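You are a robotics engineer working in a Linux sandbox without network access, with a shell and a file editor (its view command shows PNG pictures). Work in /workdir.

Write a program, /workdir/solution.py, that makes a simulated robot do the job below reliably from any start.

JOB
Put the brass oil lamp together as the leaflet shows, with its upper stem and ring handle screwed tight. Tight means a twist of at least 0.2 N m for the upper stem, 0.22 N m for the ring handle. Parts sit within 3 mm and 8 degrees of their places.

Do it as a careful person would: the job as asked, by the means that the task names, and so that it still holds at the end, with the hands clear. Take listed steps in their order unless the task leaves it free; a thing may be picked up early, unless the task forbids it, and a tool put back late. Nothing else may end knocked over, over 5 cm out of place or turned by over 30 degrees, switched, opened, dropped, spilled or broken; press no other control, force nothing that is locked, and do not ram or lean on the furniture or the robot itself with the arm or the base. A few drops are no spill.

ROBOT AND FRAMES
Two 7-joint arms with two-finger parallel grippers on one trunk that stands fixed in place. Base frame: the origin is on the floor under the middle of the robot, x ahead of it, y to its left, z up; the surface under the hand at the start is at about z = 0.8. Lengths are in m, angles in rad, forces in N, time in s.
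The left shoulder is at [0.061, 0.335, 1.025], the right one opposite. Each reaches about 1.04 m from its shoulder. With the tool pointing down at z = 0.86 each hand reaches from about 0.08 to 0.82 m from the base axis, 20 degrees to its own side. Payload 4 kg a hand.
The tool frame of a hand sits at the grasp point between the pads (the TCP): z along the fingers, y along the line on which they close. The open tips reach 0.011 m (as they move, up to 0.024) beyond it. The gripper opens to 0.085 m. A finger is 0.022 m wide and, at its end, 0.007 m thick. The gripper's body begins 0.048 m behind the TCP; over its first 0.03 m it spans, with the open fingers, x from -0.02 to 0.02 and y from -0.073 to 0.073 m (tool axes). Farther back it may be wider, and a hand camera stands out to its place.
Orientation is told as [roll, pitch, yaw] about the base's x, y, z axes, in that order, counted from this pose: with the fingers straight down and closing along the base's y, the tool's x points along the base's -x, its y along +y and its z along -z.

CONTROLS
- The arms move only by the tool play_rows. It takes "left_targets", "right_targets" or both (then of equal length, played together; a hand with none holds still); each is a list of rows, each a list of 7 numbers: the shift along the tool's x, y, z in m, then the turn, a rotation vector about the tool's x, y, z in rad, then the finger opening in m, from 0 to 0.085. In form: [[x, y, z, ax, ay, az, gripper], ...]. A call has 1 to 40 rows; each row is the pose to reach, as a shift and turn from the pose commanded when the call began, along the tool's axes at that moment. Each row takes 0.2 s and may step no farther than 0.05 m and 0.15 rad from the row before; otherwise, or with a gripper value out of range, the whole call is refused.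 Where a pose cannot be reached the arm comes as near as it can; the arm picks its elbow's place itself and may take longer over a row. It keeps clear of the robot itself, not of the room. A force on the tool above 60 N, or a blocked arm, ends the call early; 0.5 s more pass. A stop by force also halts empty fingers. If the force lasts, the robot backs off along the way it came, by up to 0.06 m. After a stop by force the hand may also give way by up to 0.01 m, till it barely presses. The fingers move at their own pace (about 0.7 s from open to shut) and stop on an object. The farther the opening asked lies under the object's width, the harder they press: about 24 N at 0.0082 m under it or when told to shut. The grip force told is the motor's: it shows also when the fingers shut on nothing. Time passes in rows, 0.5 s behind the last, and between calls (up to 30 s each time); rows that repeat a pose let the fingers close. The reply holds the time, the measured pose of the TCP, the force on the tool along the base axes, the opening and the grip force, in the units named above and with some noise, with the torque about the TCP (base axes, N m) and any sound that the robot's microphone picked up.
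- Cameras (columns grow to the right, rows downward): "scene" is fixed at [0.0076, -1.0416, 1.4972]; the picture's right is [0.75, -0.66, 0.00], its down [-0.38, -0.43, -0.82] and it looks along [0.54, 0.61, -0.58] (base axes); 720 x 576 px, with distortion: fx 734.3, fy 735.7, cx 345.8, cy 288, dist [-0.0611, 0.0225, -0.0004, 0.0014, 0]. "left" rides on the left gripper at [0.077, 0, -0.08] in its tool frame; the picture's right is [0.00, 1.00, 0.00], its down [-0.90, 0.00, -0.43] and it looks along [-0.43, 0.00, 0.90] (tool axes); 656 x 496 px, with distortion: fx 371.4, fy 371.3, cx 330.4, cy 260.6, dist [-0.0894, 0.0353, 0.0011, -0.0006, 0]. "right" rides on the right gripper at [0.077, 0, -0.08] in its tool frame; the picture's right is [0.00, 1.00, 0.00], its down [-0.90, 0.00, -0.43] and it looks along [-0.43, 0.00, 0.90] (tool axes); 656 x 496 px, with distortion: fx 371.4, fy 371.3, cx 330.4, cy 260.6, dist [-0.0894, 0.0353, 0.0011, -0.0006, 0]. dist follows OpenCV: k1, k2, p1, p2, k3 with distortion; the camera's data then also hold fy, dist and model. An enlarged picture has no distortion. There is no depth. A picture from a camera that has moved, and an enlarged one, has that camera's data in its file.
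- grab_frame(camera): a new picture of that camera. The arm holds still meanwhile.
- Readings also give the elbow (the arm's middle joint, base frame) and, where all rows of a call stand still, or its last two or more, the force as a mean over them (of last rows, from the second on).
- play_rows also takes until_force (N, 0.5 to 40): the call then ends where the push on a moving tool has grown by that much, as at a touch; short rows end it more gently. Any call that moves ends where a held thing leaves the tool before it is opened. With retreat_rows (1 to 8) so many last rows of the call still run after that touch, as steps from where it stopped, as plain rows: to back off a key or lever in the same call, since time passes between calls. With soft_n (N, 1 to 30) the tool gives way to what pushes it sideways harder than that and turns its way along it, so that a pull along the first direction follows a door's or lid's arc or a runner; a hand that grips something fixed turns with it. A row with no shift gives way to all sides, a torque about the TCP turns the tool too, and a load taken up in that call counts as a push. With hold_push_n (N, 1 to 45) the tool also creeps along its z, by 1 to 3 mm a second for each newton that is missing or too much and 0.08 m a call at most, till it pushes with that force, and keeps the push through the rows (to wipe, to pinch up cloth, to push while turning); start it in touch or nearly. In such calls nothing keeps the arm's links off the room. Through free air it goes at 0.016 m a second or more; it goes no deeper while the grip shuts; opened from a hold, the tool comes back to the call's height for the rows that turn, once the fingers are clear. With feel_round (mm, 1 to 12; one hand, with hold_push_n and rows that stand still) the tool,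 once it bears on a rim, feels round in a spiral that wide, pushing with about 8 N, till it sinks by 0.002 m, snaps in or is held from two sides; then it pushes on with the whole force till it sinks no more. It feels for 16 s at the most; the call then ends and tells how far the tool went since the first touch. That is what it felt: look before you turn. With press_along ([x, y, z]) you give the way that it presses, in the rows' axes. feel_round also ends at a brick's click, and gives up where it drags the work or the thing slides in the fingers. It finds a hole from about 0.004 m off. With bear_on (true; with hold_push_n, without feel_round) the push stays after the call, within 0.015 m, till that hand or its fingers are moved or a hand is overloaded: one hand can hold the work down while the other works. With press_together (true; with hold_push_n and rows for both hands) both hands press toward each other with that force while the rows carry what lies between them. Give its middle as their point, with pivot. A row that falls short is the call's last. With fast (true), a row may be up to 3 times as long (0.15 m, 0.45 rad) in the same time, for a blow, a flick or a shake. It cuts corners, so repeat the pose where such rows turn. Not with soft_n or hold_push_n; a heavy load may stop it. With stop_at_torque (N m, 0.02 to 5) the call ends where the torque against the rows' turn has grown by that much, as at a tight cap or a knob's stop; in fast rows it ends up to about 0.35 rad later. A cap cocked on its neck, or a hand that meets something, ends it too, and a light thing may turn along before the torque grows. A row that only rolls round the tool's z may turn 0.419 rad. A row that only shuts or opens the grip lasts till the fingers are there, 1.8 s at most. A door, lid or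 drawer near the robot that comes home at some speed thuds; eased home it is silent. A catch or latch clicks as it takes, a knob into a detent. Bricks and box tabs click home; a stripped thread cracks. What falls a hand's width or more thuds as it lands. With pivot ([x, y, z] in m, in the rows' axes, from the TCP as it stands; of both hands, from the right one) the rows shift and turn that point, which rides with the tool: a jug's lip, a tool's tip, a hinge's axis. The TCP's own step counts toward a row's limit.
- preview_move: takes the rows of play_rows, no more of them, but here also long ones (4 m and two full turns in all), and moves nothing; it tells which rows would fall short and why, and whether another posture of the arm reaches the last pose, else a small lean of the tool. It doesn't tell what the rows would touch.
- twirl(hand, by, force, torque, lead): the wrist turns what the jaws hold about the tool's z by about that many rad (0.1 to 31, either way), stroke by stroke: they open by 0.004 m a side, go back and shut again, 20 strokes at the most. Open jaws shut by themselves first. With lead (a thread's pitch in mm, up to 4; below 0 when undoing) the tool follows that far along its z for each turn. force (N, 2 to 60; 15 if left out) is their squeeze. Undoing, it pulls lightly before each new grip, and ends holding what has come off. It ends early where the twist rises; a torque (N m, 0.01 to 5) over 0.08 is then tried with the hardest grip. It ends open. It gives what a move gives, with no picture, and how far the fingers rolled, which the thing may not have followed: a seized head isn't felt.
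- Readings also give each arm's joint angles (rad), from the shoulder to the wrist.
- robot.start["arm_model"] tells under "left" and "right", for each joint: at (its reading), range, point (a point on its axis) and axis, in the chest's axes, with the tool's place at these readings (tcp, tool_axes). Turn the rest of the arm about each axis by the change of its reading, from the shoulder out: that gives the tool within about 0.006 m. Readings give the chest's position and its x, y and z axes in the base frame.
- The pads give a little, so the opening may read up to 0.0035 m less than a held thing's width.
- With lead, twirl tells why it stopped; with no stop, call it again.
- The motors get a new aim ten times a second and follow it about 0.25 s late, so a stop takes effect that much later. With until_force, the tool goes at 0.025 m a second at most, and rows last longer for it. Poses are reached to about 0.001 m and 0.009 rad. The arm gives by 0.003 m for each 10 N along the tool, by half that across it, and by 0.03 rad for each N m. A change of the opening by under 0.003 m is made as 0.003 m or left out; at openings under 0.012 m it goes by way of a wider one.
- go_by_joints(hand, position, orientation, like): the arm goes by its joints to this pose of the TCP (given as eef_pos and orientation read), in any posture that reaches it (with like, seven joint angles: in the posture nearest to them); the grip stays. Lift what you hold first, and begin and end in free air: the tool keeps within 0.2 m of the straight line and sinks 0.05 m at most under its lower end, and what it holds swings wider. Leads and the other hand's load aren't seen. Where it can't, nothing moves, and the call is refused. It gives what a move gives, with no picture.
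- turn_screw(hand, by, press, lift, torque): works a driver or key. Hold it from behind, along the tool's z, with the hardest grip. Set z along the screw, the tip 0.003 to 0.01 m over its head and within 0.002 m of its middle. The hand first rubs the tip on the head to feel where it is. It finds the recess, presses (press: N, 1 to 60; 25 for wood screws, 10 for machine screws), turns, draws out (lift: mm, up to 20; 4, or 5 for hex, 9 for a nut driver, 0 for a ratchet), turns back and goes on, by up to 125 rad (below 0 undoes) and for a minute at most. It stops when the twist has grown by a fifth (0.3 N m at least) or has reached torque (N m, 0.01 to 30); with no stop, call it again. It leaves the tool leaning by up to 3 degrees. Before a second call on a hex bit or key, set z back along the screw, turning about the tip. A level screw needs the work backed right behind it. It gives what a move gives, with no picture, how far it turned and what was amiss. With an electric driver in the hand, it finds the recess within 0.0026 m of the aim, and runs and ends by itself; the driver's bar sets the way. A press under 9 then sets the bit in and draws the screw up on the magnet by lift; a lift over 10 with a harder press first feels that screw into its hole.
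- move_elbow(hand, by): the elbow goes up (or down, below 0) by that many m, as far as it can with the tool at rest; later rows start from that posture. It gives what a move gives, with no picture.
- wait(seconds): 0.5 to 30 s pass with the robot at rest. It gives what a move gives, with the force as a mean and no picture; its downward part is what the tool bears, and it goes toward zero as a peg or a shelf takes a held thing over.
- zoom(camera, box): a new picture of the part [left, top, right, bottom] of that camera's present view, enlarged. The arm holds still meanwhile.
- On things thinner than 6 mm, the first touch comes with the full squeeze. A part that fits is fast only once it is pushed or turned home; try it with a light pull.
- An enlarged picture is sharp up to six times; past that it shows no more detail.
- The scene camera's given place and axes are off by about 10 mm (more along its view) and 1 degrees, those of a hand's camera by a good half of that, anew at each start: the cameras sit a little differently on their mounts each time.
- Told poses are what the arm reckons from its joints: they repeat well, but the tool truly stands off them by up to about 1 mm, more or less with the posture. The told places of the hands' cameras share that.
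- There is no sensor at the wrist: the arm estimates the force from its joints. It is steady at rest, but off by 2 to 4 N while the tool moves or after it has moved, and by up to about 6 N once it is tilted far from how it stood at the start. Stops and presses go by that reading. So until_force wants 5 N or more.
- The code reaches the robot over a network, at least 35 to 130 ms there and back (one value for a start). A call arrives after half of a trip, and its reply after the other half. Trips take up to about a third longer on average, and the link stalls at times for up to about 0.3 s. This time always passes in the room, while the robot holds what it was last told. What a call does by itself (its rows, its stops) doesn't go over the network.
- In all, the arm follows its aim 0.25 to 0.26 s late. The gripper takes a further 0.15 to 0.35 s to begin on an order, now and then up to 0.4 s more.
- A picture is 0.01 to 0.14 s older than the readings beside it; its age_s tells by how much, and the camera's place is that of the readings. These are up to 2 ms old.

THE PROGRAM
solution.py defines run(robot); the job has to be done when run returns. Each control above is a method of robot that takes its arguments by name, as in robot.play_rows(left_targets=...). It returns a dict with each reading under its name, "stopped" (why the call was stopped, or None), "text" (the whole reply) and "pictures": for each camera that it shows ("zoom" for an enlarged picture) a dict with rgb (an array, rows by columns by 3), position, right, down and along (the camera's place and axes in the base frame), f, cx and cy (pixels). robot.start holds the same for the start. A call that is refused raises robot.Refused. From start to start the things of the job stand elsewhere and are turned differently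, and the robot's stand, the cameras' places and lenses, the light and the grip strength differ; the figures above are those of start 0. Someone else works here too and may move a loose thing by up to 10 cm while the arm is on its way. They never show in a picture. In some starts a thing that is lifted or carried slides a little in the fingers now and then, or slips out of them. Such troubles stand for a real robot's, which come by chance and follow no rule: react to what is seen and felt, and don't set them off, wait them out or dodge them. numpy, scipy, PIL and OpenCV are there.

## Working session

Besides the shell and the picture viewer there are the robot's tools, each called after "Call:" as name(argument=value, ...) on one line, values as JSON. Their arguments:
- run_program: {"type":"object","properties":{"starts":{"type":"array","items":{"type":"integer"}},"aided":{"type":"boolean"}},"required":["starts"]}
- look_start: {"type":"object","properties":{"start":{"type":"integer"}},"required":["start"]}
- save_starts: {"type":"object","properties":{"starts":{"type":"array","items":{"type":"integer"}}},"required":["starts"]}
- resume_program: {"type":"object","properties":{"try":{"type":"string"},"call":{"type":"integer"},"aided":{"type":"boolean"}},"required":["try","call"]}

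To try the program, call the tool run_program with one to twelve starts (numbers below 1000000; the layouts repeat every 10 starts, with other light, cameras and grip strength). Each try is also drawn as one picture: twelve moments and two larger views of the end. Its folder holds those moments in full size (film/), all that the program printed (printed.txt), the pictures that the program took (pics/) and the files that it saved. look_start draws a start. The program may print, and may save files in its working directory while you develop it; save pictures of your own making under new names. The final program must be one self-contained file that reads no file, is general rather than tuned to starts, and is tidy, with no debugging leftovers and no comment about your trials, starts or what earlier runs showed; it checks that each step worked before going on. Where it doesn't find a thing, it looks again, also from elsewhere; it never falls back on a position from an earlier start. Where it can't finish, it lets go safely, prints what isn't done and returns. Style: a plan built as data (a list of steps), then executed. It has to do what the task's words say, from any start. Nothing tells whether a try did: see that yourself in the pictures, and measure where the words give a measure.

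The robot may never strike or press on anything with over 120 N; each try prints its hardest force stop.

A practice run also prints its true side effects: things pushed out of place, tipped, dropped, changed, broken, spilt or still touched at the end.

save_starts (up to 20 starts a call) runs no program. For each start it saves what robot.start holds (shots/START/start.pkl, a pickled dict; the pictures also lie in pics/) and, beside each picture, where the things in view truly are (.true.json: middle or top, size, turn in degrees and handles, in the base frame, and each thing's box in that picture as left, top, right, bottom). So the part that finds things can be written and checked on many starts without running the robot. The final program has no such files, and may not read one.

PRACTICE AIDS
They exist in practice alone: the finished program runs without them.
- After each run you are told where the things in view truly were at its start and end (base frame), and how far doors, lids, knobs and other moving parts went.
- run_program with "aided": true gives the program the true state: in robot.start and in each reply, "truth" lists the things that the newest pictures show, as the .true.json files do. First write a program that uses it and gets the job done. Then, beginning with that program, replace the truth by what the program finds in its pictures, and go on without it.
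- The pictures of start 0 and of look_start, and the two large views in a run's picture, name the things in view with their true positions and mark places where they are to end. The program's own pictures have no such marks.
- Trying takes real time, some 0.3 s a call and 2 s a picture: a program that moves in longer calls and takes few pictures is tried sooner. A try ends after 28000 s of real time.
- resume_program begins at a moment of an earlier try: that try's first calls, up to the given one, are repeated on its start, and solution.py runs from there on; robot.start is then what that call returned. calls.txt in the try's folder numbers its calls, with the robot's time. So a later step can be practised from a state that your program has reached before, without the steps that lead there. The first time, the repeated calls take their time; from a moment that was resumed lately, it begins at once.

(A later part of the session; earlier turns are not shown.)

```bash
cd /workdir && cat src/l_moves.py src/m_look.py src/n_handle.py
```

```text
# ---------------------------------------------------------------- getting about and choosing where to look from

OUTLOOKS = tool_pose((0, 0, 0), *np.reshape(np.meshgrid(np.arange(16) * np.pi / 8,
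                                                       np.array([-50, -30, -10, 15, 35, 55, 75]) * DEG), (2, -1)))
CLEAR_OF_FINGERS = unit((0, -0.2, 1))


def travel(bench, arm, q):
    """Takes an arm round everything to a posture."""
    route = Space(bench, arm).route(arm.q, q)
    if route is None:
        raise Trouble("there is no free way for the arm")
    for node in route[1:]:
        go_evenly(arm, node)


def make_way(bench, arm):
    if effort(arm.q, arm.rest) > 0.25:
        travel(bench, arm, arm.rest)


def posture_for(arm, tool):
    """An easy posture near the present one that reaches a pose, or None."""
    (q,), (costs,) = arm.chain.postures(tool[None])
    best = np.argmin(costs + 0.15 * effort(q, arm.q))
    path = arm.chain.follow(q[best], [tool]) if np.isfinite(costs[best]) else None
    return None if path is None else path[-1]


def vantages(bench, arm, centre, radius, distances, worth, without=(), haste=0.35):
    """Free postures in which an arm's camera sees the ball about centre, the best first.

    worth gives a cost for each direction from there to the camera.
    """
    cameras = OUTLOOKS @ CAMERA
    towards, points = -cameras[:, :3, :3] @ CLEAR_OF_FINGERS, bench.cloud([*without, arm.load], 6 * MM) - centre
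    along = points @ towards.T
    in_the_way = (along > radius) & (along < max(distances)) & ((points ** 2).sum(1)[:, None] - along ** 2 < (0.8 * radius) ** 2)
    cost = worth(towards) + 3 * np.minimum(in_the_way.sum(0) * (3 * MM / radius) ** 2, 1)
    tools = np.concatenate([shifted(OUTLOOKS, centre + distance * towards - cameras[:, :3, 3]) for distance in distances])
    q, strain = arm.chain.postures(tools)
    total = strain + haste * effort(q, arm.q) + np.concatenate([cost + 0.3 * n for n in range(len(distances))])[:, None]
    space = Space(bench, arm)
    for k in np.argsort(total.min(1))[:min(40, np.isfinite(total.min(1)).sum())]:
        path = arm.chain.follow(q[k, total[k].argmin()], tools[k:k + 1])
        if path is not None and space.room(path)[0] > Space.MARGIN:
            yield path[0]


def look_from(bench, arm, postures):
    """Goes to the first of these postures to which there is a free way; tells whether there was one."""
    space = Space(bench, arm)
    for q in itertools.islice(postures, 5):
        route = space.route(arm.q, q)
        if route:
            for node in route[1:]:
                go_evenly(arm, node)
            return True
    return False


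def choose_rest(bench, arm, spot):
    """Has an arm wait from now on at its own side, where its camera watches the lamp at this spot."""
    wanted = unit((-0.3, SIDE[arm.hand], 0.55))
    places = vantages(bench, arm, spot + 0.18 * UP, 0.03, (0.38, 0.42), lambda towards: 4 * angle_between(towards, wanted),
                      [bench.part(FOOT)], haste=0.0)
    arm.rest = next(places, arm.rest)


# ---------------------------------------------------------------- the survey, and close looks at single parts

SURVEY = ((0.52, 0.42, 0, 35), (0.69, 0.40, -25, 30), (0.70, 0.22, 0, 30), (0.61, 0.03, -25, 27),
          (0.50, 0.02, 45, 35), (0.55, 0.20, 80, 15), (0.45, 0.20, 0, 55), (0.56, 0.30, -70, 20))
SURVEY_HEIGHT, PARKED = 0.33, (0.40, 0.45, 0.36)


def survey_poses(bench, arm):
    side = SIDE[arm.hand]
    return [tool_pose((x, y * side, bench.table + SURVEY_HEIGHT), yaw * side * DEG, tilt * DEG) for x, y, yaw, tilt in SURVEY]


def survey(bench, arms):
    """Pictures the table in pairs from many sides, sets the cameras by that and maps what stands there."""
    for arm in arms.values():
        parked = tool_pose(np.multiply(PARKED, (1, SIDE[arm.hand], 1)) + bench.table * UP, 0, 25 * DEG)
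        arm.line(shifted(arm.T, (parked - arm.T)[:3, 3] * (0, 0, 1)), 0.04)
        arm.rest = posture_for(arm, parked)
    firsts, seconds = [], []
    for arm in arms.values():
        make_way(bench, arm.other)
        for tool in survey_poses(bench, arm):
            q = posture_for(arm, tool)
            if q is not None:
                go_evenly(arm, q)
                firsts.append(arm.frame())
                arm.line(arm.T @ pose(p=0.04 * SIDE[arm.hand] * EY), 0.04)
                seconds.append(arm.frame())
                keep(firsts[-1], "survey"), keep(seconds[-1], "survey")  # dev
    bench.table = calibrate(arms, firsts, bench.table)
    for arm in arms.values():
        balance(arm, firsts, bench.table)
    clouds = [stereo_points(a, arms[b.hand].correct(b)) for a, b in zip(firsts, seconds)]
    bench.mats, bench.edge = find_mats(firsts, bench.table), find_edge(clouds, bench.table)
    relief = find_relief(firsts, clouds, bench.table)
    bench.clutter = clutter_points(bench, relief)
    take_stock(bench, arms, firsts, 4)
    bench.clutter = clutter_points(bench, relief)


def search(bench, arms, lost):
    """Pictures the table anew, strikes off what no longer lies where it did, and looks for all that is missing."""
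    wide = []
    for arm in sorted(arms.values(), key=lambda arm: -effort(arm.q, arm.rest)):
        get_ready(bench, arm)
        for tool in survey_poses(bench, arm):
            postures = (posture_for(arm, shifted(tool, rise * UP)) for rise in (0.0, 0.05))
            if look_from(bench, arm, (q for q in postures if q is not None and Space(bench, arm).room(q[None])[0] > Space.MARGIN)):
                wide.append(arm.frame())
                keep(wide[-1], "wide")  # dev
    for thing in bench.loose:
        thing.lost = thing not in [arm.load for arm in arms.values()] and brassiness(thing, wide) < 0.45
        note("brassiness", thing.kind.name, brassiness(thing, wide))  # dev
    bench.drop_lost()
    take_stock(bench, arms, wide, 4, [Site(thing.middle, max(0.05, thing.kind.shape.radius + 0.012), [thing.kind]) for thing in lost if thing.host])


def brassiness(thing, views):
    """How much like brass these views show the place of a thing."""
    points = apply(thing.T, thing.kind.shape.cloud(3 * MM))
    samples = [view.brass[tuple(uv[view.inside(uv)].astype(int).T[::-1])] for view in views for uv in [view.project(points)[0]]]
    brass, shown = np.concatenate(samples).sum(0) + 255.0
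    return brass / shown


def get_ready(bench, arm):
    """Clears the way and the sight for an arm that is to look about."""
    make_way(bench, arm.other)
    if not arm.load:
        arm.fingers(WIDE_OPEN)


def take_stock(bench, arms, wide, rounds, hints=()):
    """Has close looks where wide pictures hint at missing parts, and notes those that are there."""
    seen = []
    for _ in range(rounds):
        sites = [next((old for old in seen if np.linalg.norm(old.centre - site.centre) < 8 * MM and site.kinds[0] in old.kinds), site)
                 for site in find_sites(bench, wide, bench.missing)]
        sites = [site for site in (*hints, *sites) if site not in seen or (site.verdict[2] > 0.3 and len(site.views) < 6)]
        sites = sites[:len(bench.missing) + 1]
        note("sites", len(sites), [k.name for k in bench.missing])  # dev
        examine(bench, arms, sites)
        seen = accept(bench, sites + [site for site in seen if site not in sites])
        if not bench.missing or not sites:
            break


def shows(bench, arm, point, radius):
    """Whether a hand's camera has the ball about a point in its picture, clear of the fingers and of tall things."""
    camera = arm.T @ CAMERA
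    x = apply(inv(camera), point)
    fingers = apply(inv(CAMERA), finger_shape(round(arm.gap / MM)).cloud(4 * MM))
    tall = bench.clutter[np.linalg.norm(bench.clutter - point, axis=1) > 2 * radius + 0.03]
    in_the_way = cKDTree(np.linspace(point, camera[:3, 3], 40)).query(tall, distance_upper_bound=0.02)[0] < 0.6 * radius
    return ((np.abs(x[:2]) + radius < x[2] * np.array([0.85, 0.62])).all() and in_the_way.sum() < 6
            and angle_between(fingers, x).min() * x[2] > radius)


def examine(bench, arms, sites):
    """Takes close pictures of each site from sides that are new to it."""
    def novelty(site, towards):
        return np.min([angle_between(towards, view.eye - site.centre) for view in site.views] + [towards[..., 0] + 9], 0)

    middle = np.mean([T[1, 3] for _, T in bench.mats] or [0.0])
    wanted = {site: max(3, len(site.views) + 2) for site in sites}
    for arm in sorted(arms.values(), key=lambda arm: -effort(arm.q, arm.rest)):
        own = [site for site in sites if (site.centre[1] > middle) == (arm.hand == "left")]
        while own := [site for site in own if len(site.views) < wanted[site]]:
            seed = min(own, key=lambda site: (len(site.views), np.linalg.norm(site.centre - np.mean([s.centre for s in own], 0))))
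            had = len(seed.views)
            get_ready(bench, arm)
            look_from(bench, arm, vantages(
                bench, arm, seed.centre, 0.04, (0.33, 0.38, 0.28) if len(own) > 2 else (0.26, 0.32, 0.38),
                lambda towards: 2 * np.abs(towards[:, 2] - 0.72) + 4 * ramp(novelty(seed, towards), 65 * DEG, 15 * DEG)))
            for site in own:
                towards = unit((arm.T @ CAMERA)[:3, 3] - site.centre)
                if shows(bench, arm, site.centre, min(0.5 * site.radius, 0.04)) and novelty(site, towards) > 22 * DEG:
                    site.views.append(arm.zoom(site.centre, site.radius))
                    keep(site.views[-1], "site", centre=site.centre, radius=site.radius, kinds=[k.name for k in site.kinds])  # dev
            own = [site for site in own if site is not seed or len(site.views) > had]


def zoom_on(arm, points, border=8 * MM):
    """An enlarged picture that holds these points."""
    centre = (points.min(0) + points.max(0)) / 2
    return arm.zoom(centre, 1.1 * np.linalg.norm(points - centre, axis=1).max() + border)


def grounded(bench, kind, R, middle):
    """The pose in which a part so turned rests on the table or mat with its middle over a point."""
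    T = pose(R, middle - R @ kind.shape.middle)
    low = apply(T, kind.shape.vertices)
    return shifted(T, UP * (bench.ground(low, 0.0) - low[:, 2]).max())


# ---------------------------------------------------------------- measuring parts in the hand and on the lamp

IN_HAND = (2.5 * MM, 0.4 * MM, 2.5 * MM, 0.015, 0.1, 0.015)
SEATED = (1.5 * MM, 1.5 * MM, 1.5 * MM, 0.04, 0.04, 0.05)
SLIDES = [pose(rot(EY * turn), (x, 0, z)) for x, z, turn in itertools.product((-7 * MM, 0, 7 * MM), (0, 8 * MM), (-0.25, 0, 0.25))]
SHOVES = [shifted(spin(turn), (x, y, 0)) for x, y, turn in
          ((0, 0, 0.15), (0, 0, -0.15), (0, 0, 0.3), (0, 0, -0.3), (8 * MM, 0, 0), (-8 * MM, 0, 0), (0, 8 * MM, 0), (0, -8 * MM, 0))]


def standing(thing, rise=1 * MM):
    """A guess at a thing that can only have shifted and turned on its spot."""
    return Guess(*thing.body, (2.5 * MM, 2.5 * MM, rise, 1e-4, 1e-4, 0.1 if thing.kind.turns else 1e-4))


def fit_again(guess, starts, views, others, drifts=1 * MM):
    """The guess, or one fitted from another of these starts that the pictures bear out clearly better."""
    best = guess
    for T in starts if guess.support < 0.5 else ():
        other = Guess(guess.shape, T, guess.slack, guess.frame)
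        fit([other], views, others, (5, 3, 1.5, 0.8), drifts)
        best = other if other.support > max(best.support, guess.support + 0.08) and other.shown.sum() > 0.5 * guess.shown.sum() else best
    return best


def departure(before, thing, after):
    """How far a thing's surface has gone from one pose to another, at the most."""
    points = thing.kind.shape.cloud(6 * MM)
    if not thing.kind.turns:
        after = after @ spin(-heading(inv(before) @ after))
    return np.linalg.norm(apply(after, points) - apply(before, points), axis=1).max()


def sight(bench, arm, host, mouth):
    """Measures with both cameras how the held thing sits in the fingers and where its host stands; gives the larger change."""
    thing = arm.load
    views = [zoom_on(eye, np.r_[thing.corners, mouth + 0.012 * np.r_[np.eye(3), -np.eye(3)]], 4 * MM) for eye in (arm, arm.other)]
    [keep(v, "sight", kind=thing.kind.name, T=thing.T, tool=arm.T, host=host.kind.name, H=host.T, others=[(t.kind.name, t.T) for t in bench.things if t not in (thing, host)]) for v in views]  # dev
    others, drifts = [*bench.bodies([thing, host]), *fingers_in(views[0])], (0.0, 1.5 * MM)
    held, lamp = Guess(*thing.body, IN_HAND, arm.T), standing(host)
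    fit([held, lamp], views, others, (4, 2.5, 1.5, 0.8, 0.5), drifts)
    if min(held.support, lamp.support) < 0.5:
        note("poor sight", held.borne / held.shown, lamp.borne / lamp.shown)  # dev
        held = fit_again(held, arm.T @ np.array(SLIDES) @ arm.hold, views, [*others, host.body], drifts)
        lamp = fit_again(lamp, host.T @ np.array(SHOVES), views, [*others, (held.shape, held.T)], drifts)
        fit([held, lamp], views, others, (2.5, 1.5, 0.8, 0.5), drifts)
    D = inv(arm.T) @ held.T @ inv(thing.T) @ arm.T  # dev
    note("sight", thing.kind.name, held.borne / held.shown, D[:3, 3] / MM, rotvec(D[:3, :3]) / DEG, "lamp", lamp.borne / lamp.shown, (lamp.shown / MM).round(), (lamp.T - host.T)[:3, 3] / MM, heading(lamp.T @ inv(host.T)) / DEG)  # dev
    if not held.clear:
        raise Trouble(f"the pictures don't show the {thing.kind.name} in the fingers")
    change = max(departure(thing.T, thing, held.T), departure(host.T, host, lamp.T))
    arm.hold, thing.T = inv(arm.T) @ held.T, held.T
    if not lamp.clear:
        raise Trouble(f"the pictures don't show the {host.kind.name} where it stood")
    bench.move(host, lamp.T)
    return change


def astray(bench, arms, things, views):
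    """Measures the lamp in these views; gives the things that they don't show in their seats, with how much they show of each."""
    hosts = [thing for thing in bench.things if thing in [other.host for other in things]]
    guesses = {thing: standing(thing) if thing in hosts or thing.kind in (FONT, BAR) else Guess(*thing.body, SEATED)
               for thing in dict.fromkeys([*bench.done.values(), *things]) if thing in hosts or thing in things}
    others = bench.bodies(guesses) + [arm.body for arm in arms.values()]
    fit(list(guesses.values()), views, others, (4, 2.5, 1.5, 0.8), 1.5 * MM)
    [keep(v, "check", others=[(t.kind.name, t.T) for t in bench.things], fitted=[(t.kind.name, g.T) for t, g in guesses.items()]) for v in views]  # dev
    doubtful = {}
    for thing, guess in guesses.items():
        off = apply(guess.T, thing.kind.shape.middle) - thing.middle
        note("check", thing.kind.name, guess.borne / guess.shown, (guess.shown / MM).round(), off / MM, rotvec(guess.T[:3, :3] @ thing.T[:3, :3].T) / DEG)  # dev
        if guess.clear and (thing in hosts or thing.kind in (FONT, BAR)):
            bench.move(thing, guess.T)
        if thing in things and not (guess.clear and np.linalg.norm(off[:2]) < 4 * MM and abs(off[2]) < 2.8 * MM):
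            doubtful[thing] = guess.shown.max()
    return doubtful


def check_seats(bench, arms, needed):
    """Checks that these parts sit on the lamp, and so do the loosely held ones in sight; looks closer where in doubt."""
    things = [thing for thing in bench.things if thing in needed or (thing.host and thing.kind in (WICK, SHADE))]
    views = [zoom_on(arm, np.concatenate([thing.corners for thing in things]), 15 * MM) for arm in arms.values()]
    sites = {thing: Site(thing.middle, thing.kind.shape.radius + 0.025, [thing.kind])
             for thing, shown in astray(bench, arms, things, views).items() if thing in needed or shown > 45 * MM}
    examine(bench, arms, list(sites.values()))
    for thing, site in sites.items():
        thing.lost = not site.views or bool(astray(bench, arms, [thing], site.views))
    lost = [thing.kind.name for thing in sites if thing.lost]
    if lost:
        raise Trouble(f"not in its seat: {', '.join(lost)}")


# ---------------------------------------------------------------- taking and putting down

def creep(arm, goal, pace, force):
    """Goes straight to a pose by so much a row; tells whether a touch stopped it."""
    return arm.line(goal, pace, until_force=force)


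def withdraw(arm):
    """Draws a hand straight out of a tight place: upward with its load, or else open and the way it came."""
    stance, arm.stance = arm.stance, None
    if stance and arm.load:
        arm.line(shifted(arm.T, (stance.above - arm.T)[2, 3] * UP), 0.008)
    elif stance:
        arm.fingers(stance.opening)
        arm.line(shifted(arm.T, (stance.back - stance.tool)[:3, 3]), 0.012)


def reach_round(bench, arm, thing, stance, eyes, rise):
    """Brings the open fingers round a thing, after a last look at it."""
    make_way(bench, arm.other)
    arm.fingers(stance.opening)
    travel(bench, arm, stance.q_back)
    arm.line(stance.back)
    guess, views = standing(thing, rise), [zoom_on(eye, thing.corners) for eye in eyes]
    [keep(v, "close", kind=thing.kind.name, T=thing.T) for v in views]  # dev
    guess.slack = (*guess.slack[:5], 0.1 if thing.kind.turns or thing.T[2, 2] < 0.99 else 1e-4)
    fit([guess], views, bench.bodies([thing]) + fingers_in(views[0]), (4, 2.5, 1.5, 0.8), (0.0, 1.5 * MM)[:len(views)])
    change, moved = guess.T @ inv(thing.T), departure(thing.T, thing, guess.T)
    note("pick", thing.kind.name, arm.hand, guess.borne / guess.shown, (guess.shown / MM).round(), (apply(change, thing.middle) - thing.middle) / MM, heading(change) / DEG)  # dev
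    thing.T, thing.lost = guess.T, not guess.clear
    if thing.lost or moved > 6 * MM:
        raise Trouble(f"the {thing.kind.name} is not where it was")
    arm.line(change @ stance.back)
    arm.stance = stance
    if creep(arm, change @ stance.tool, 5 * MM, 12):
        thing.lost = not thing.host
        raise Trouble(f"the fingers met something on the way to the {thing.kind.name}")


def pick(bench, transfer, thing):
    arm, stance = transfer.arm, transfer.pick
    reach_round(bench, arm, thing, stance, [arm], 0.2 * MM)
    arm.fingers(0)
    note("gripped", arm.gap / MM, transfer.width / MM)  # dev
    if abs(arm.gap - transfer.width) > 4.5 * MM:
        thing.lost = True
        raise Trouble(f"the fingers missed the {thing.kind.name}")
    arm.load, arm.hold = thing, inv(stance.tool) @ stance.part
    arm.origin = arm.T @ arm.hold
    withdraw(arm)


def let_go(arm):
    arm.load = None
    withdraw(arm)


def carry(bench, arm, stance):
    make_way(bench, arm.other)
    travel(bench, arm, stance.q_above)
    arm.line(stance.above)


def set_down(bench, arm, stance):
    """Carries the held thing to a place on the table, lowers it till it rests there and lets go."""
    carry(bench, arm, stance)
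    arm.stance = stance
    creep(arm, shifted(stance.part @ inv(arm.hold), -1 * MM * UP), 2 * MM, 7)
    arm.load.T = stance.part
    let_go(arm)


def stance_with_load(bench, arm, goal):
    """The best way to put down at a goal what an arm holds, as it holds it; or None."""
    return Stances(bench, arm, arm.load, goal.poses, goal.rise, inv(arm.hold)[None], [arm.gap], goal.extra).best(0)


# ---------------------------------------------------------------- sliding a part into its seat

def showing_pose(bench, arm, mouth):
    """The nearest free pose beside the present one at which the held thing does not hide mouth from the hand's camera."""
    own = np.r_[apply(arm.hold, arm.load.kind.shape.cloud(3 * MM)), finger_shape(round(arm.gap / MM)).cloud(3 * MM)]
    ways = spin(np.arange(12) * np.pi / 6)[:, :3, 0]
    space = Space(bench, arm)
    for T in shifted(arm.T, np.concatenate([[np.zeros(3)], *(ways * r for r in np.arange(0.01, 0.09, 0.006))])):
        local = apply(inv(T), mouth) - CAMERA[:3, 3]
        if angle_between(own - CAMERA[:3, 3], local).min() * np.linalg.norm(local) > 11 * MM:
            path = arm.chain.follow(arm.q, between(arm.T, T, 0.015))
            if path is not None and space.room(path).min() > 5 * MM:
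                return T
    return arm.T


def slide_in(arm, stance, tool, depth, short):
    """Lowers the held part by depth towards the tool pose at which it is seated, stopping short of it; tells whether it went in."""
    arm.line(shifted(tool, (depth + 10 * MM) * UP), 0.01)
    arm.stance = stance
    arm.line(shifted(tool, (depth + 4 * MM) * UP), 2 * MM)
    note("over", (arm.T - tool)[:3, 3] / MM - (0, 0, depth / MM + 4))  # dev
    touched = creep(arm, shifted(tool, max(depth - 8 * MM, short) * UP), 1 * MM, 6)
    note("entry", touched, (arm.T - tool)[:3, 3] / MM - (0, 0, depth / MM))  # dev
    if not touched and (arm.T - tool)[2, 3] > short + 1 * MM:
        touched = creep(arm, shifted(tool, short * UP), 3 * MM if depth > 20 * MM else 1 * MM, 10)
        note("slide", touched, (arm.T - tool)[:3, 3] / MM)  # dev
    keep(arm.other.zoom(arm.load.middle, 0.04), "watch")  # dev
    return not touched or (arm.T - tool)[2, 3] < min(short + 4 * MM, depth - 4 * MM)


# ---------------------------------------------------------------- screwing

LEAD = 1.6 * MM


def wring(arm, by, step, limit):
    """Grips, rolls clockwise and opens again; gives the twist that the fingers held and the middle of their way."""
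    arm.fingers(0)
    start = arm.T
    stopped = arm.roll(by, step, LEAD, stop_at_torque=limit)
    moment, middle = arm.read("moment")[2], (start + arm.T)[:3, 3] / 2
    arm.fingers(arm.stance.opening)
    note("wring", by, stopped, "twist", moment - arm.read("moment")[2], middle / MM, arm.roll_left)  # dev
    twist = moment - arm.read("moment")[2]
    spy(arm)  # dev
    return twist, stopped, middle


def tighten(arm, needed):
    """Gives short firm turns till the twist is well over what is needed; gives the greatest twist measured."""
    best = 0.0
    for _ in range(8):
        twist = wring(arm, 0.07, 0.035, 1.9 * needed)[0]
        best = max(best, twist)
        if best > 1.45 * needed or best < 0.08:
            break
    return best


def wind_home(arm, needed):
    """Turns what stands between the fingers by half turns till it is tight; tells whether it got so."""
    axis = arm.T[:3, 3]
    for _ in range(20):
        if arm.roll_left < np.pi - 0.3:
            arm.roll(-np.pi, 0.4)
            arm.line(shifted(arm.T, (axis - arm.T[:3, 3]) * (1, 1, 0)))
        twist, stopped, middle = wring(arm, min(np.pi, arm.roll_left - 0.4), 0.2, needed + 0.03)
        axis = axis if stopped else middle
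        if (stopped or twist > 0.13) and tighten(arm, needed) > 1.15 * needed:
            return True
    return False
```

```bash
cd /workdir && cat src/o_place.py src/p_steps.py src/q_run.py src/x_dev.py dev.py
```

```text
# ---------------------------------------------------------------- room on the table

RING_TOP = 0.285


def lamp_spot(bench, arms):
    """A place for the foot on the bare table, near enough for a hand to come straight down on the lamp's top."""
    y, back = (g.ravel() for g in np.meshgrid(np.arange(-0.16, 0.161, 0.005), np.arange(0.075, 0.26, 0.005)))
    spots = np.c_[np.polyval(bench.edge, y) + back, y, np.full(len(y), bench.table)]
    cost = np.min([arm.chain.postures(tool_pose(spots + RING_TOP * UP, 0, 0))[1].min(1) for arm in arms.values()], 0)
    cost += 0.6 * ramp(back, 0.11, 0.075) + 2 * np.abs(y - bench.part(FOOT).T[1, 3])
    cost[bench.ground(spots, FOOT.shape.high[0] + 5 * MM) > bench.table] = np.inf
    if len(bench.clutter):
        cost += 5 * ramp(cKDTree(bench.clutter[:, :2]).query(spots[:, :2])[0], 0.2, 0.08) ** 2
    for thing in bench.things:
        if thing.kind is not FOOT:
            away = reach_of(thing, spots)
            cost += 0.6 * (away < FOOT_ROOM) + 0.15 * ramp(away, FOOT_ROOM + 0.03, FOOT_ROOM)
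    if np.isinf(cost.min()):
        raise Trouble("the table has no free place for the foot within reach")
    return spots[cost.argmin()]


FOOT_ROOM = 0.075


def reach_of(thing, spots):
    """How near a thing comes to each of these spots, seen from above."""
    return cKDTree(apply(thing.T, thing.kind.shape.cloud(3 * MM))[:, :2]).query(spots[..., :2])[0]


def free_spots(bench, thing, count=2):
    """Level places with room round them where a thing can be put for a while, the best first."""
    radius = thing.kind.shape.radius
    spots = np.dstack([field_points(0.015), np.zeros(field_points(0.015).shape[:2])]).reshape(-1, 3)
    spots[:, 2] = bench.ground(spots, radius + 5 * MM)
    points = np.concatenate([bench.clutter] + [apply(T, shape.cloud(6 * MM)) for shape, T in bench.bodies([thing])[len(bench.mats):]])
    room = np.minimum(cKDTree(points[:, :2]).query(spots[:, :2])[0], np.linalg.norm((spots - bench.spot)[:, :2], axis=1) - 0.09) - radius
    inside = spots[:, 0] - np.polyval(bench.edge, spots[:, 1]) - radius
    cost = 3 * ramp(room, 0.07, 0.01) ** 2 + ramp(inside, 0.08, 0.02) + 3 * np.abs(spots[:, 0] - 0.58) + np.linalg.norm(spots - thing.middle, axis=1)
    cost += 0.3 * (spots[:, 2] == bench.table)
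    cost[(room < 0.01) | (inside < 0.02) | (np.abs(spots[:, 1]) > 0.4) | (spots[:, 2] != bench.ground(spots, -radius - 5 * MM))] = np.inf
    found = []
    while len(found) < count and np.isfinite(cost.min()):
        found.append(spots[cost.argmin()])
        cost[np.linalg.norm(spots - found[-1], axis=1) < 0.1] = np.inf
    return found


def resting_poses(bench, kind, spot):
    """The poses in which a sort of part can rest at a spot, the upright ones first."""
    poses = []
    for R in resting(kind):
        T = grounded(bench, kind, R, spot)
        poses.append(pose(p=spot) @ spin(np.arange(24) * np.pi / 12) @ pose(p=-spot) @ T)
    return np.concatenate(poses)


# ---------------------------------------------------------------- the steps

YAWS = spin(np.arange(24) * np.pi / 12)


def best_transfer(bench, arms, thing, goal):
    best = None
    for arm in sorted(arms.values(), key=lambda arm: -SIDE[arm.hand] * thing.middle[1]):
        best = plan_transfer(bench, arm, thing, goal, best.cost - 0.3 if best else np.inf) or best
    note("plan", thing.kind.name, describe(best))  # dev
    return best


def table_goals(bench, thing):
    """Free places on the table for a thing, the upright poses there preferred."""
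    for spot in free_spots(bench, thing, 3):
        poses = resting_poses(bench, thing.kind, spot)
        yield Goal(poses, 0.03, 2 * np.arccos(np.clip(poses[:, 2, 2], -1, 1)))


def put_away(bench, arm):
    """Puts down what an arm holds: where it came from or at a free place."""
    for goal in itertools.chain([Goal(arm.origin[None], 0.035)], table_goals(bench, arm.load)):
        stance = stance_with_load(bench, arm, goal)
        if stance:
            return set_down(bench, arm, stance)
    raise Trouble(f"there is no place to put down the {arm.load.kind.name}")


def set_aside(bench, arms, thing):
    """Moves a thing to a free place, as upright as one grip can get it."""
    transfer = next(filter(None, (best_transfer(bench, arms, thing, goal) for goal in table_goals(bench, thing))), None)
    if not transfer:
        raise Trouble(f"there is no way to take the {thing.kind.name}")
    pick(bench, transfer, thing)
    set_down(bench, transfer.arm, transfer.place)


def take(bench, arms, thing, goal):
    """Gets a thing into a hand that can put it at a goal, by way of the table if need be; gives that arm and its stance."""
    for arm in (arm for arm in arms.values() if arm.load):
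        stance = arm.load is thing and stance_with_load(bench, arm, goal)
        if stance:
            return arm, stance
        put_away(bench, arm)
    for _ in range(3):
        transfer = best_transfer(bench, arms, thing, goal)
        if transfer:
            pick(bench, transfer, thing)
            return transfer.arm, transfer.place
        set_aside(bench, arms, thing)
    raise Trouble(f"there is no way to bring the {thing.kind.name} to its place")


def stand(bench, arms, step):
    """Stands the foot where a hand can come straight down on the finished lamp."""
    foot = bench.part(FOOT)
    bench.spot = lamp_spot(bench, arms)
    note("spot", bench.spot / MM, foot.T[:3, 3] / MM, bench.edge)  # dev
    for arm in arms.values():
        choose_rest(bench, arm, bench.spot)
    for thing in bench.things:
        if thing is not foot and reach_of(thing, bench.spot) < FOOT_ROOM:
            set_aside(bench, arms, thing)
    arm, stance = take(bench, arms, foot, Goal(shifted(YAWS, bench.spot), 0.035))
    set_down(bench, arm, stance)
    foot.T = pose(p=foot.T[:3, 3])
    check_seats(bench, arms, [foot])
    return foot


def seats(bench, step):
    """The poses in which a step's part may end."""
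    host = bench.part(step.host)
    turns = look_alikes(SHADE) if step.kind is SHADE else YAWS
    if step.kind is BAR:
        turns = spin(heading(bench.part(FONT).T) - heading(host.T)) @ look_alikes(FONT)
    return host.T @ shifted(turns, np.array(step.seat) * MM)


def mount(bench, arms, step):
    """Slides a part over its rod or into its socket and lets it settle."""
    host, depth = bench.part(step.host), step.depth * MM
    held = [arm.load for arm in arms.values()]
    thing = min((thing for thing in bench.loose if thing.kind is step.kind), key=lambda thing: (thing not in held, -thing.middle[2]))
    arm, stance = take(bench, arms, thing, Goal(seats(bench, step), depth + 14 * MM))
    carry(bench, arm, stance)
    for _ in range(5):
        mouth = seats(bench, step)[0, :3, 3] + depth * UP
        arm.line(showing_pose(bench, arm, mouth))
        change = sight(bench, arm, host, mouth)
        if departure(stance.part, thing, stance.tool @ arm.hold) > 5 * MM:
            raise Trouble(f"the {thing.kind.name} has slid in the fingers")
        if change < 2.5 * MM:
            poses = seats(bench, step)
            seat = poses[np.argmax((poses[:, :3, :3] * stance.part[:3, :3]).sum((1, 2)))]
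            if slide_in(arm, stance, seat @ inv(arm.hold), depth, step.short * MM):
                break
            withdraw(arm)
    else:
        raise Trouble(f"the {thing.kind.name} does not go into its seat")
    thing.T, thing.host = seat, host
    let_go(arm)
    bench.done[step] = thing
    check_seats(bench, arms, [thing])
    return thing


def screw(bench, arms, step):
    """Screws a part that stands on its thread tight, with the hand coming straight down on it."""
    thing = bench.part(step.kind)
    hold, poses = pose(TOOL_DOWN, np.array(step.grip) * MM * (0, 0, 1)), thing.T @ look_alikes(thing.kind)
    options = [(Stances(bench, arm, thing, poses, 0.0, hold[None], [step.grip[1] * MM]).best(0), arm) for arm in arms.values()]
    stance, arm = min((option for option in options if option[0]), key=lambda option: option[0].cost, default=(None, None))
    if not stance:
        raise Trouble(f"no hand can come down on the {thing.kind.name}")
    note("screw", arm.hand, stance.cost, stance.q_back)  # dev
    reach_round(bench, arm, thing, stance, [arm, arm.other], 2 * MM)
    start = arm.T
    tight = wind_home(arm, step.twist)
    turned = spin(heading(arm.T @ inv(start)) if thing.kind.turns else 0.0)
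    thing.T = shifted(pose(thing.T[:3, :3]) @ turned, apply(thing.host.T, np.array(step.seat) * MM))
    withdraw(arm)
    if not tight:
        raise Trouble(f"the {thing.kind.name} does not get tight")
    check_seats(bench, arms, [thing])
    return thing


def finish(bench, arms, step):
    """Takes the hands away and checks the parts that nothing holds down."""
    for arm in arms.values():
        get_ready(bench, arm)
    check_seats(bench, arms, [thing for thing in bench.things if thing.kind in (WICK, BAR, RING, SHADE)])


@dataclass(eq=False)
class Step:
    """One thing to do. Lengths are in mm.

    seat: where the part ends in its host's frame; depth: how far it slides to get there; short: how high over it the fingers open.
    grip: the width that the fingers turn round and the height of the TCP over the part's underside; twist: how tight, in N m.
    """
    action: callable
    kind: Kind = None
    host: Kind = None
    seat: tuple = None
    depth: float = 0.0
    short: float = 2.0
    grip: tuple = None
    twist: float = 0.0

    def __str__(self):
        return self.action.__name__ + (f" the {self.kind.name}" if self.kind else "")


PLAN = [
    Step(stand, FOOT),
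    Step(mount, BALUSTER, FOOT, (0, 0, 28), 144),
    Step(mount, PAN, FOOT, (0, 0, 66), 106),
    Step(mount, BEAD, FOOT, (0, 0, 82), 90),
    Step(mount, FONT, FOOT, (0, 0, 100), 72),
    *[Step(mount, WICK, FONT, (x, y, 28), 12) for x, y in ((58, 0), (0, 58), (-58, 0), (0, -58))],
    Step(mount, LID, FOOT, (0, 0, 140), 32),
    Step(mount, STEM, FOOT, (0, 0, 165), 7, short=-1),
    Step(screw, STEM, seat=(0, 0, 160), grip=(0, 26, 34), twist=0.2),
    Step(mount, BAR, STEM, (0, 0, 40.3), 35.7),
    Step(mount, COLLAR, STEM, (0, 0, 56.3), 19.7),
    Step(mount, RING, STEM, (0, 0, 72), 4, short=-3),
    Step(screw, RING, seat=(0, 0, 68.3), grip=(0, 36, 50), twist=0.22),
    *[Step(mount, SHADE, BAR, (x, 0, 2.2), 13.8) for x in (58, -58)],
    Step(finish),
]


# ---------------------------------------------------------------- carrying out the plan

ATTEMPTS = 7


def get_bearings(bench, arms, step):
    """Frees the hands from tight places, and looks for the parts that have gone astray or that a step needs."""
    for arm in arms.values():
        withdraw(arm)
    lost = bench.drop_lost()
    if lost or step.kind in bench.missing:
        search(bench, arms, lost)


def next_step(bench):
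    return next((step for step in PLAN if step not in bench.done), None)


def carry_out(bench, arms):
    """Does the steps in their order; after a setback it goes back to the first one that is not done."""
    setbacks = dict.fromkeys(PLAN, 0)
    while step := next_step(bench):
        try:
            get_bearings(bench, arms, step)
            step = next_step(bench)
            bench.done[step] = step.action(bench, arms, step)
            checkpoint("s%d" % PLAN.index(step), (bench, arms))  # dev
        except Trouble as trouble:
            print(f"Setback ({step}): {trouble}")
            note("SETBACK", step, trouble), checkpoint("trouble", (bench, arms))  # dev
            setbacks[step] += 1
            if setbacks[step] == ATTEMPTS:
                raise


def give_up(bench, arms):
    """Puts down what the hands hold and takes them away."""
    for arm in arms.values():
        with contextlib.suppress(Trouble):
            withdraw(arm)
            if arm.load:
                put_away(bench, arm)
            if arm.rest is not None:
                make_way(bench, arm)


def run(robot):
    robot = Recorder(robot)  # dev
    bench, readings = Bench(), dict(robot.start)
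    arms = {hand: Arm(robot, hand, readings) for hand in HANDS}
    arms["left"].other, arms["right"].other = arms["right"], arms["left"]
    readings.pop("pictures")  # dev
    try:
        survey(bench, arms)
        checkpoint("survey", (bench, arms))  # dev
        carry_out(bench, arms)
        print("The lamp is together.")
    except Trouble as trouble:
        give_up(bench, arms)
        print(f"Gave up: {trouble}. Not done: {'; '.join(str(step) for step in PLAN if step not in bench.done)}.")


# ================================================================ development only
import pickle, time, os, sys, glob
np.set_printoptions(precision=2, suppress=True, linewidth=200)
def keep(view, tag, **more):
    d = {k: v for k, v in view.__dict__.items() if k not in ("layers", "brass")}
    d["rgb"] = cv2.imencode(".png", view.rgb)[1]
    with open("views.pkl", "ab") as f:
        pickle.dump((tag, d, dict(more, call=Recorder.count)), f)
    return view
def _fmt(w):
    if isinstance(w, (float, np.floating)): return "%.2f" % w
    if isinstance(w, (list, tuple)): return "(" + " ".join(map(_fmt, w)) + ")"
    return str(w)
def note(*words):
    with open("log.txt", "a") as f:
        print("#", Recorder.count, "cpu%.0f" % time.process_time(), *map(_fmt, words), file=f)
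class Recorder:
    count = 0
    def __init__(self, robot):
        self.robot, self.Refused, self.start = robot, robot.Refused, robot.start
    def __getattr__(self, control):
        def call(**a):
            hand = a.get("hand") or a.get("camera") or ("left" if "left_targets" in a else "right")
            rows = a.get(hand + "_targets")
            opts = {k: (np.round(v, 3).tolist() if not isinstance(v, str) else v) for k, v in a.items() if "targets" not in k and k not in ("hand", "camera", "like", "orientation")}
            what = f"{control} {hand[0]} " + (f"n{len(rows)} {np.array(rows[-1]) * (1000, 1000, 1000, 57.3, 57.3, 57.3, 1000)} " if rows else "") + str(opts or "")
            try:
                r = getattr(self.robot, control)(**a)
            except self.robot.Refused as e:
                print("R", what, "REFUSED", e, file=open("log.txt", "a")); raise
            Recorder.count += 1
            with open("log.txt", "a") as f:
                if hand + "_eef_pos" in r:
                    g = lambda n: np.array(r[f"{hand}_{n}"])
                    print(Recorder.count, "t%.0f" % r["time"], what, "->", g("eef_pos") * 1000, "F", g("force").round(1), "M", g("moment"), "gap %.1f/%.0f" % (g("finger_gap") * 1000, g("finger_force")), (r["stopped"] or "").replace("the force on the tool changed by as much as was asked", "TOUCH").replace("; the commanded pose now lies on the row's line, as far along as the tool got", ""), file=f)
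                    known = ("time:", "left_", "right_", "chest", "truth", "left joints allow", "right joints allow", "stopped in row")
                    rest = [l for l in r["text"].split("\n") if l.strip() and not l.startswith(known)]
                    if rest: print("    TEXT", " | ".join(rest)[:600], file=f)
                else:
                    print(Recorder.count, what, file=f)
            return r
        return call
class _P(pickle.Pickler):
    def persistent_id(self, o):
        if isinstance(o, Kind): return ("kind", o.name)
        if isinstance(o, Recorder): return ("robot",)
        if isinstance(o, Step): return ("step", PLAN.index(o))
        if isinstance(o, type) and o.__module__ == Kind.__module__: return ("class", o.__name__)
    def reducer_override(self, o):
        if type(o).__module__ == Kind.__module__ and not isinstance(o, type) and not callable(o):
            return (object.__new__, (type(o),), {k: v for k, v in o.__dict__.items() if k not in ("layers", "brass", "pictures")})
        return NotImplemented
def checkpoint(name, state):
    note("CHECKPOINT", name)
    with open(f"state_{Recorder.count:04d}_{name}.pkl", "wb") as f:
        _P(f).dump(state)
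def restore(path, robot):
    class U(pickle.Unpickler):
        def persistent_load(self, p):
            return robot if p[0] == "robot" else PLAN[p[1]] if p[0] == "step" else globals()[p[1]] if p[0] == "class" else next(k for k in KINDS if k.name == p[1])
    Recorder.count = int(os.path.basename(path).split("_")[1])
    return U(open(path, "rb")).load()
def describe(transfer):
    def one(st):
        z = st.tool[:3, 2]
        return 'tilt %.0f az %.0f camz %.2f open %.0f c %.2f' % (np.degrees(np.arccos(-z[2])), np.degrees(np.arctan2(z[1], z[0])), st.tool[2, 0], st.opening * 1000, st.cost)
    return transfer and '%s %.2f w%.0f | %s | %s' % (transfer.arm.hand, transfer.cost, transfer.width * 1000, one(transfer.pick), one(transfer.place))
def upgrade(bench, arms):
    """old pickles"""
    bench.done = {}
    for a in arms.values(): a.stance = a.origin = None
    for t in bench.things: t.host, t.lost = None, False
    for step in PLAN:
        c = [t for t in bench.things if t.kind is step.kind and getattr(t, "mounted", False)]
        if c and step.action is mount:
            t = min(c, key=lambda t: np.linalg.norm(t.T[:3, 3] - apply(bench.part(step.host).T, np.array(step.seat) * MM)))
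            t.host = bench.part(step.host); bench.done[step] = t
            if t.kind is WICK: t.T = t.host.T @ pose(p=np.array(step.seat) * MM)
        elif c: bench.done[step] = c[0]
    return bench, arms
def spy(arm):
    """aided runs: the true turns of the lamp's parts"""
    if "truth" in arm.readings or getattr(spy, "on", False):
        arm.other.zoom(arm.T[:3, 3] - 0.05 * UP, 0.12)
        note("TRUE", *["%s %.0f z%.0f" % (t["name"].split()[-1], t["yaw"], t["centre"][2] * 1000) for t in arm.readings["truth"] if t["name"].split()[-1] in ("foot", "font", "stem", "bar", "handle", "lid")])
"""dev helpers: loads src modules into one namespace"""
import glob,os,sys,pickle,time,json
sys.path.insert(0,'/workdir')
for _f in sorted(glob.glob('/workdir/src/[a-x]_*.py')):
    exec(compile(open(_f).read(),_f,'exec'),globals())
def keep(v,*a,**k): return v
VERBOSE=True
def note(*w):
    if VERBOSE: print(*map(_fmt,w))
from mont import mont
from lg import load
def overlay(v,bodies,others=(),crop=None,up=1,gamma=0.75,flip=False,col=None):
    im=(255*(v.rgb/255.)**gamma).astype(np.uint8)
    if up!=1: im=cv2.resize(im,None,fx=up,fy=up,interpolation=cv2.INTER_CUBIC)
    allp=[]
    for i,(s,T) in enumerate(bodies):
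        at,n,l,o=visible_edges(v,s,T,[*others,*[b for j,b in enumerate(bodies) if j!=i],*fingers_in(v)],most=3000)
        uv=(v.project(at)[0]+.5)*up-.5; allp.append(uv)
        for p,k,nn in zip(uv,o,n):
            t=np.array([nn[1],-nn[0]])*1.5
            cv2.line(im,tuple(((p-t)*16).astype(int).tolist()),tuple(((p+t)*16).astype(int).tolist()),col or ((255,0,255) if k else (0,255,255)),1,cv2.LINE_AA,4)
    if crop is not None and len(np.concatenate(allp)):
        P=np.concatenate(allp);a=np.maximum(P.min(0)-crop,0).astype(int);b=(P.max(0)+crop).astype(int);im=im[a[1]:b[1],a[0]:b[0]]
    return np.ascontiguousarray(im[::-1,::-1] if flip else im)
def views(run,name='views.pkl'):
    out=[];f=open(f'/workdir/runs/{run}/{name}','rb')
    while True:
        try: tag,d,more=pickle.load(f)
        except EOFError: return out
        v=View.__new__(View);v.__dict__.update(d);v.rgb=cv2.imdecode(d['rgb'],1);v._layers=None;v.tag=tag;v.more=more;out.append(v)
KIND={k.name:k for k in KINDS}
def truth(start):
    d={}
    for c in ('scene','left','right'):
        for t in json.load(open(f'/workdir/shots/{start%10}/pics/000_{c}.true.json'))['things']: d[(t['name'],tuple(t['centre']))]=t
    return [t for t in d.values() if t['name'] in KIND]
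def truth_thing(t):
    k=KIND[t['name']];R=rot(UP*t['yaw']*DEG)
    return Thing(k,pose(R,np.array(t['centre'])-R@k.shape.middle))
def state(run,name):
    f=sorted(glob.glob(f'/workdir/runs/{run}/state_*_{name}.pkl'))[0]
    return restore(f,None)
def survey_views(run):
    b,arms=state(run,'survey')[:2]
    for a in arms.values(): a.gain=np.ones(3,np.float32)
    V=[arms[v.hand].correct(v) for v in views(run) if v.tag=='survey']
    for a in arms.values(): balance(a,V[::2],b.table)
    return b,arms,[arms[v.hand].correct(v) for v in V]
SURVEYS=['011_start10','011_start11','011_start12','011_start13','010_start4','010_start5','011_start16','011_start17','012_start18','012_start19']
def start_of(run): return int(run.split('start')[1])
CLOSE=['013_start2%d'%i for i in range(5)]+['014_start2%d'%i for i in range(5,10)]
```

```bash
cd /workdir && ls runs/026_start34 runs/027_start34 | head -40; cat tmp/e11.py tmp/e12.py tmp/e13.py 2>/dev/null; grep -E '^#' runs/026_start34/log.txt | cut -c1-220 | head -120
```

```text
runs/026_start34:
calls.txt
film
film.png
log.txt
pics
printed.txt
solution.py

runs/027_start34:
calls.txt
film
film.png
log.txt
pics
printed.txt
solution.py
def run(robot):
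    robot = Recorder(robot)
    Recorder.count = 662
    def play(a, g, n=1): return robot.play_rows(right_targets=[[0, 0, 0, 0, 0, a * (k + 1) / n, g] for k in range(n)])
    def true():
        r = robot.zoom(camera="left", box=[150, 40, 500, 330])
        return " ".join("%s %.0f" % (t["name"].split()[-1], t["yaw"]) for t in r["truth"] if t["name"].split()[-1] in ("foot", "font", "stem", "bar", "handle", "lid", "collar")) + " wicks %s" % [t["centre"][2] for t in r["truth"] if "wick" in t["name"]]
    mz = lambda r: r["right_moment"][2]
    note(true())
    for k in range(22):
        a = mz(play(0, 0))
        b = mz(play(0.1, 0, 2))
        c = mz(robot.wait(seconds=0.5)); d = mz(robot.wait(seconds=1.5)); e = mz(robot.wait(seconds=3))
        r = play(0, 0.02); f = mz(r); g = mz(robot.wait(seconds=0.5))
        note(k, "q7 %.1f" % np.degrees(r["right_joint angles"][6]), "shut", a - g, "rolled", b - g, "waits", c - g, d - g, e - g, "open", f - g, "bias", g, true())
def run(robot):
    robot = Recorder(robot)
    Recorder.count = 519
    def play(a, g, n=1, z=0): return robot.play_rows(right_targets=[[0, 0, z * (k + 1) / n, 0, 0, a * (k + 1) / n, g] for k in range(n)])
    def true():
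        r = robot.zoom(camera="left", box=[150, 40, 500, 330])
        return " ".join("%s %.0f" % (t["name"].split()[-1], t["yaw"]) for t in r["truth"] if t["name"].split()[-1] in ("foot", "font", "stem", "lid")) + " wicks %s" % [t["centre"][2] for t in r["truth"] if "wick" in t["name"]]
    mz = lambda r: r["right_moment"][2]
    note(true())
    for by, count in ((0.52, 6), (0.26, 6), (1.04, 3), (0.52, 6), (0.13, 8)):
        play(0, 0)
        for k in range(count):
            r = play(by, 0, 40)
            note("by", by, "t", r["time"], "M", mz(r), "gap", r["right_finger_gap"] * 1000, np.array(r["right_eef_pos"]) * 1000, true())
        play(0, 0.04)
        play(-by * count, 0.04, 10)
        for k in range(4):
            play(0, 0)
            b = mz(play(0.13, 0, 2))
            c = mz(robot.wait(seconds=2)); d = mz(robot.wait(seconds=3))
            r = play(0, 0.04); g = mz(r)
            note("  probe", b - g, c - g, d - g, true() if k == 3 else "")
        play(-0.52, 0.04, 2)
def run(robot):
    global tighten
    robot = Recorder(robot)
    bench, arms = restore("/workdir/runs/023_start34/state_0496_s12.pkl", robot)
    spy.on = True
    def true():
        r = robot.zoom(camera="left", box=[150, 40, 500, 330])
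        return " ".join("%s %.0f z%.0f" % (t["name"].split()[-1], t["yaw"], t["centre"][2] * 1000) for t in r["truth"] if t["name"].split()[-1] in ("font", "stem", "bar", "handle"))
    def tighten(arm, needed):
        mz = lambda: arm.read("moment")[2]
        if arm.roll_left < 2.2: arm.roll(-np.pi, 0.4)
        for k in range(16):
            arm.fingers(0); a = mz()
            arm.roll(0.1, 0.05); b = mz()
            arm.call("wait", seconds=1); c = mz()
            arm.call("wait", seconds=4); d = mz()
            if k % 4 == 3: arm.call("wait", seconds=30)
            e = mz()
            arm.fingers(0.02); g = mz()
            note(k, "q7 %.1f" % np.degrees(arm.q[6]), "shut", a - g, "rolled", b - g, "waits", c - g, d - g, e - g, "bias", g, true())
            if k == 3 and b - g < 0.06: return 0
        return 1
    for step in PLAN[14:16]:
        bench.done[step] = step.action(bench, arms, step)
        checkpoint("s%d" % PLAN.index(step), (bench, arms))
# 663 cpu2 foot -90 font -6 lid -81 bar 173 collar -30 stem 171 handle 180 wicks [0.946, 0.946, 0.946, 0.946]
# 671 cpu2 0 q7 -33.3 shut 0.03 rolled 0.17 waits 0.09 0.09 0.08 open 0.00 bias 0.11 foot -90 font -7 lid -81 bar 172 collar -32 stem 170 handle 175 wicks [0.946, 0.946, 0.946, 0.946]
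# 679 cpu2 1 q7 -38.9 shut 0.04 rolled 0.20 waits 0.11 0.09 0.08 open 0.00 bias 0.10 foot -90 font -7 lid -82 bar 168 collar -35 stem 166 handle 169 wicks [0.946, 0.946, 0.946, 0.946]
# 687 cpu2 2 q7 -44.4 shut 0.14 rolled 0.30 waits 0.15 0.10 0.09 open 0.00 bias 0.00 foot -90 font -8 lid -83 bar 164 collar -39 stem 162 handle 164 wicks [0.946, 0.946, 0.946, 0.946]
# 695 cpu2 3 q7 -50.1 shut 0.08 rolled 0.28 waits 0.18 0.12 0.10 open -0.01 bias -0.03 foot -90 font -9 lid -83 bar 160 collar -43 stem 159 handle 158 wicks [0.946, 0.946, 0.946, 0.946]
# 703 cpu2 4 q7 -55.6 shut 0.03 rolled 0.43 waits 0.31 0.16 0.12 open -0.01 bias 0.03 foot -90 font -10 lid -85 bar 156 collar -47 stem 156 handle 152 wicks [0.946, 0.946, 0.946, 0.946]
# 711 cpu2 5 q7 -61.3 shut 0.16 rolled 0.40 waits 0.39 0.31 0.14 open -0.01 bias -0.05 foot -90 font -12 lid -87 bar 152 collar -51 stem 152 handle 147 wicks [0.946, 0.946, 0.946, 0.946]
# 719 cpu2 6 q7 -66.8 shut 0.08 rolled 0.40 waits 0.38 0.35 0.19 open 0.00 bias 0.01 foot -90 font -14 lid -89 bar 148 collar -55 stem 149 handle 141 wicks [0.946, 0.946, 0.946, 0.946]
# 727 cpu2 7 q7 -72.1 shut 0.17 rolled 0.42 waits 0.40 0.39 0.27 open 0.00 bias 0.02 foot -91 font -16 lid -91 bar 144 collar -60 stem 146 handle 136 wicks [0.946, 0.946, 0.946, 0.946]
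# 735 cpu2 8 q7 -77.9 shut 0.29 rolled 0.45 waits 0.41 0.40 0.36 open -0.01 bias -0.03 foot -91 font -18 lid -93 bar 139 collar -64 stem 142 handle 131 wicks [0.946, 0.946, 0.946, 0.946]
# 743 cpu2 9 q7 -83.2 shut 0.40 rolled 0.42 waits 0.40 0.39 0.38 open 0.00 bias -0.12 foot -91 font -19 lid -95 bar 135 collar -68 stem 139 handle 126 wicks [0.946, 0.946, 0.946, 0.946]
# 751 cpu2 10 q7 -89.1 shut 0.35 rolled 0.47 waits 0.45 0.44 0.42 open 0.01 bias -0.11 foot -91 font -21 lid -97 bar 132 collar -72 stem 137 handle 121 wicks [0.946, 0.946, 0.946, 0.946]
# 759 cpu2 11 q7 -94.2 shut 0.32 rolled 0.49 waits 0.44 0.43 0.42 open 0.00 bias -0.04 foot -91 font -23 lid -98 bar 129 collar -75 stem 134 handle 117 wicks [0.946, 0.946, 0.946, 0.946]
# 767 cpu2 12 q7 -100.0 shut 0.32 rolled 0.50 waits 0.45 0.43 0.42 open 0.00 bias 0.04 foot -91 font -24 lid -100 bar 125 collar -78 stem 132 handle 113 wicks [0.946, 0.946, 0.946, 0.946]
# 775 cpu2 13 q7 -105.5 shut 0.49 rolled 0.56 waits 0.47 0.46 0.44 open 0.01 bias 0.01 foot -91 font -25 lid -101 bar 122 collar -81 stem 129 handle 108 wicks [0.946, 0.946, 0.946, 0.946]
# 783 cpu3 14 q7 -111.0 shut 0.52 rolled 0.62 waits 0.53 0.51 0.49 open 0.00 bias -0.08 foot -92 font -27 lid -103 bar 119 collar -85 stem 127 handle 104 wicks [0.946, 0.946, 0.946, 0.946]
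# 791 cpu3 15 q7 -116.5 shut 0.43 rolled 0.61 waits 0.50 0.49 0.48 open 0.00 bias -0.05 foot -92 font -28 lid -104 bar 116 collar -88 stem 125 handle 100 wicks [0.946, 0.946, 0.946, 0.946]
# 799 cpu3 16 q7 -121.7 shut 0.39 rolled 0.69 waits 0.53 0.52 0.50 open 0.00 bias 0.01 foot -92 font -30 lid -106 bar 113 collar -91 stem 122 handle 96 wicks [0.946, 0.946, 0.946, 0.946]
# 807 cpu3 17 q7 -127.4 shut 0.54 rolled 0.70 waits 0.54 0.53 0.52 open 0.01 bias -0.02 foot -92 font -31 lid -107 bar 110 collar -94 stem 120 handle 92 wicks [0.946, 0.946, 0.946, 0.946]
# 815 cpu3 18 q7 -132.7 shut 0.52 rolled 0.70 waits 0.54 0.52 0.51 open 0.00 bias -0.01 foot -92 font -32 lid -109 bar 107 collar -96 stem 118 handle 87 wicks [0.946, 0.946, 0.946, 0.946]
# 823 cpu3 19 q7 -138.1 shut 0.49 rolled 0.73 waits 0.55 0.53 0.51 open 0.00 bias 0.03 foot -92 font -34 lid -110 bar 105 collar -99 stem 116 handle 83 wicks [0.946, 0.946, 0.946, 0.946]
# 831 cpu3 20 q7 -143.7 shut 0.60 rolled 0.45 waits 0.36 0.35 0.34 open 0.00 bias -0.04 foot -112 font -53 lid -130 bar 84 collar -120 stem 96 handle 62 wicks [0.946, 0.946, 0.946, 0.946]
# 839 cpu3 21 q7 -149.3 shut 0.28 rolled 0.42 waits 0.35 0.34 0.33 open 0.00 bias -0.08 foot -112 font -54 lid -131 bar 82 collar -122 stem 94 handle 60 wicks [0.946, 0.946, 0.946, 0.946]
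```

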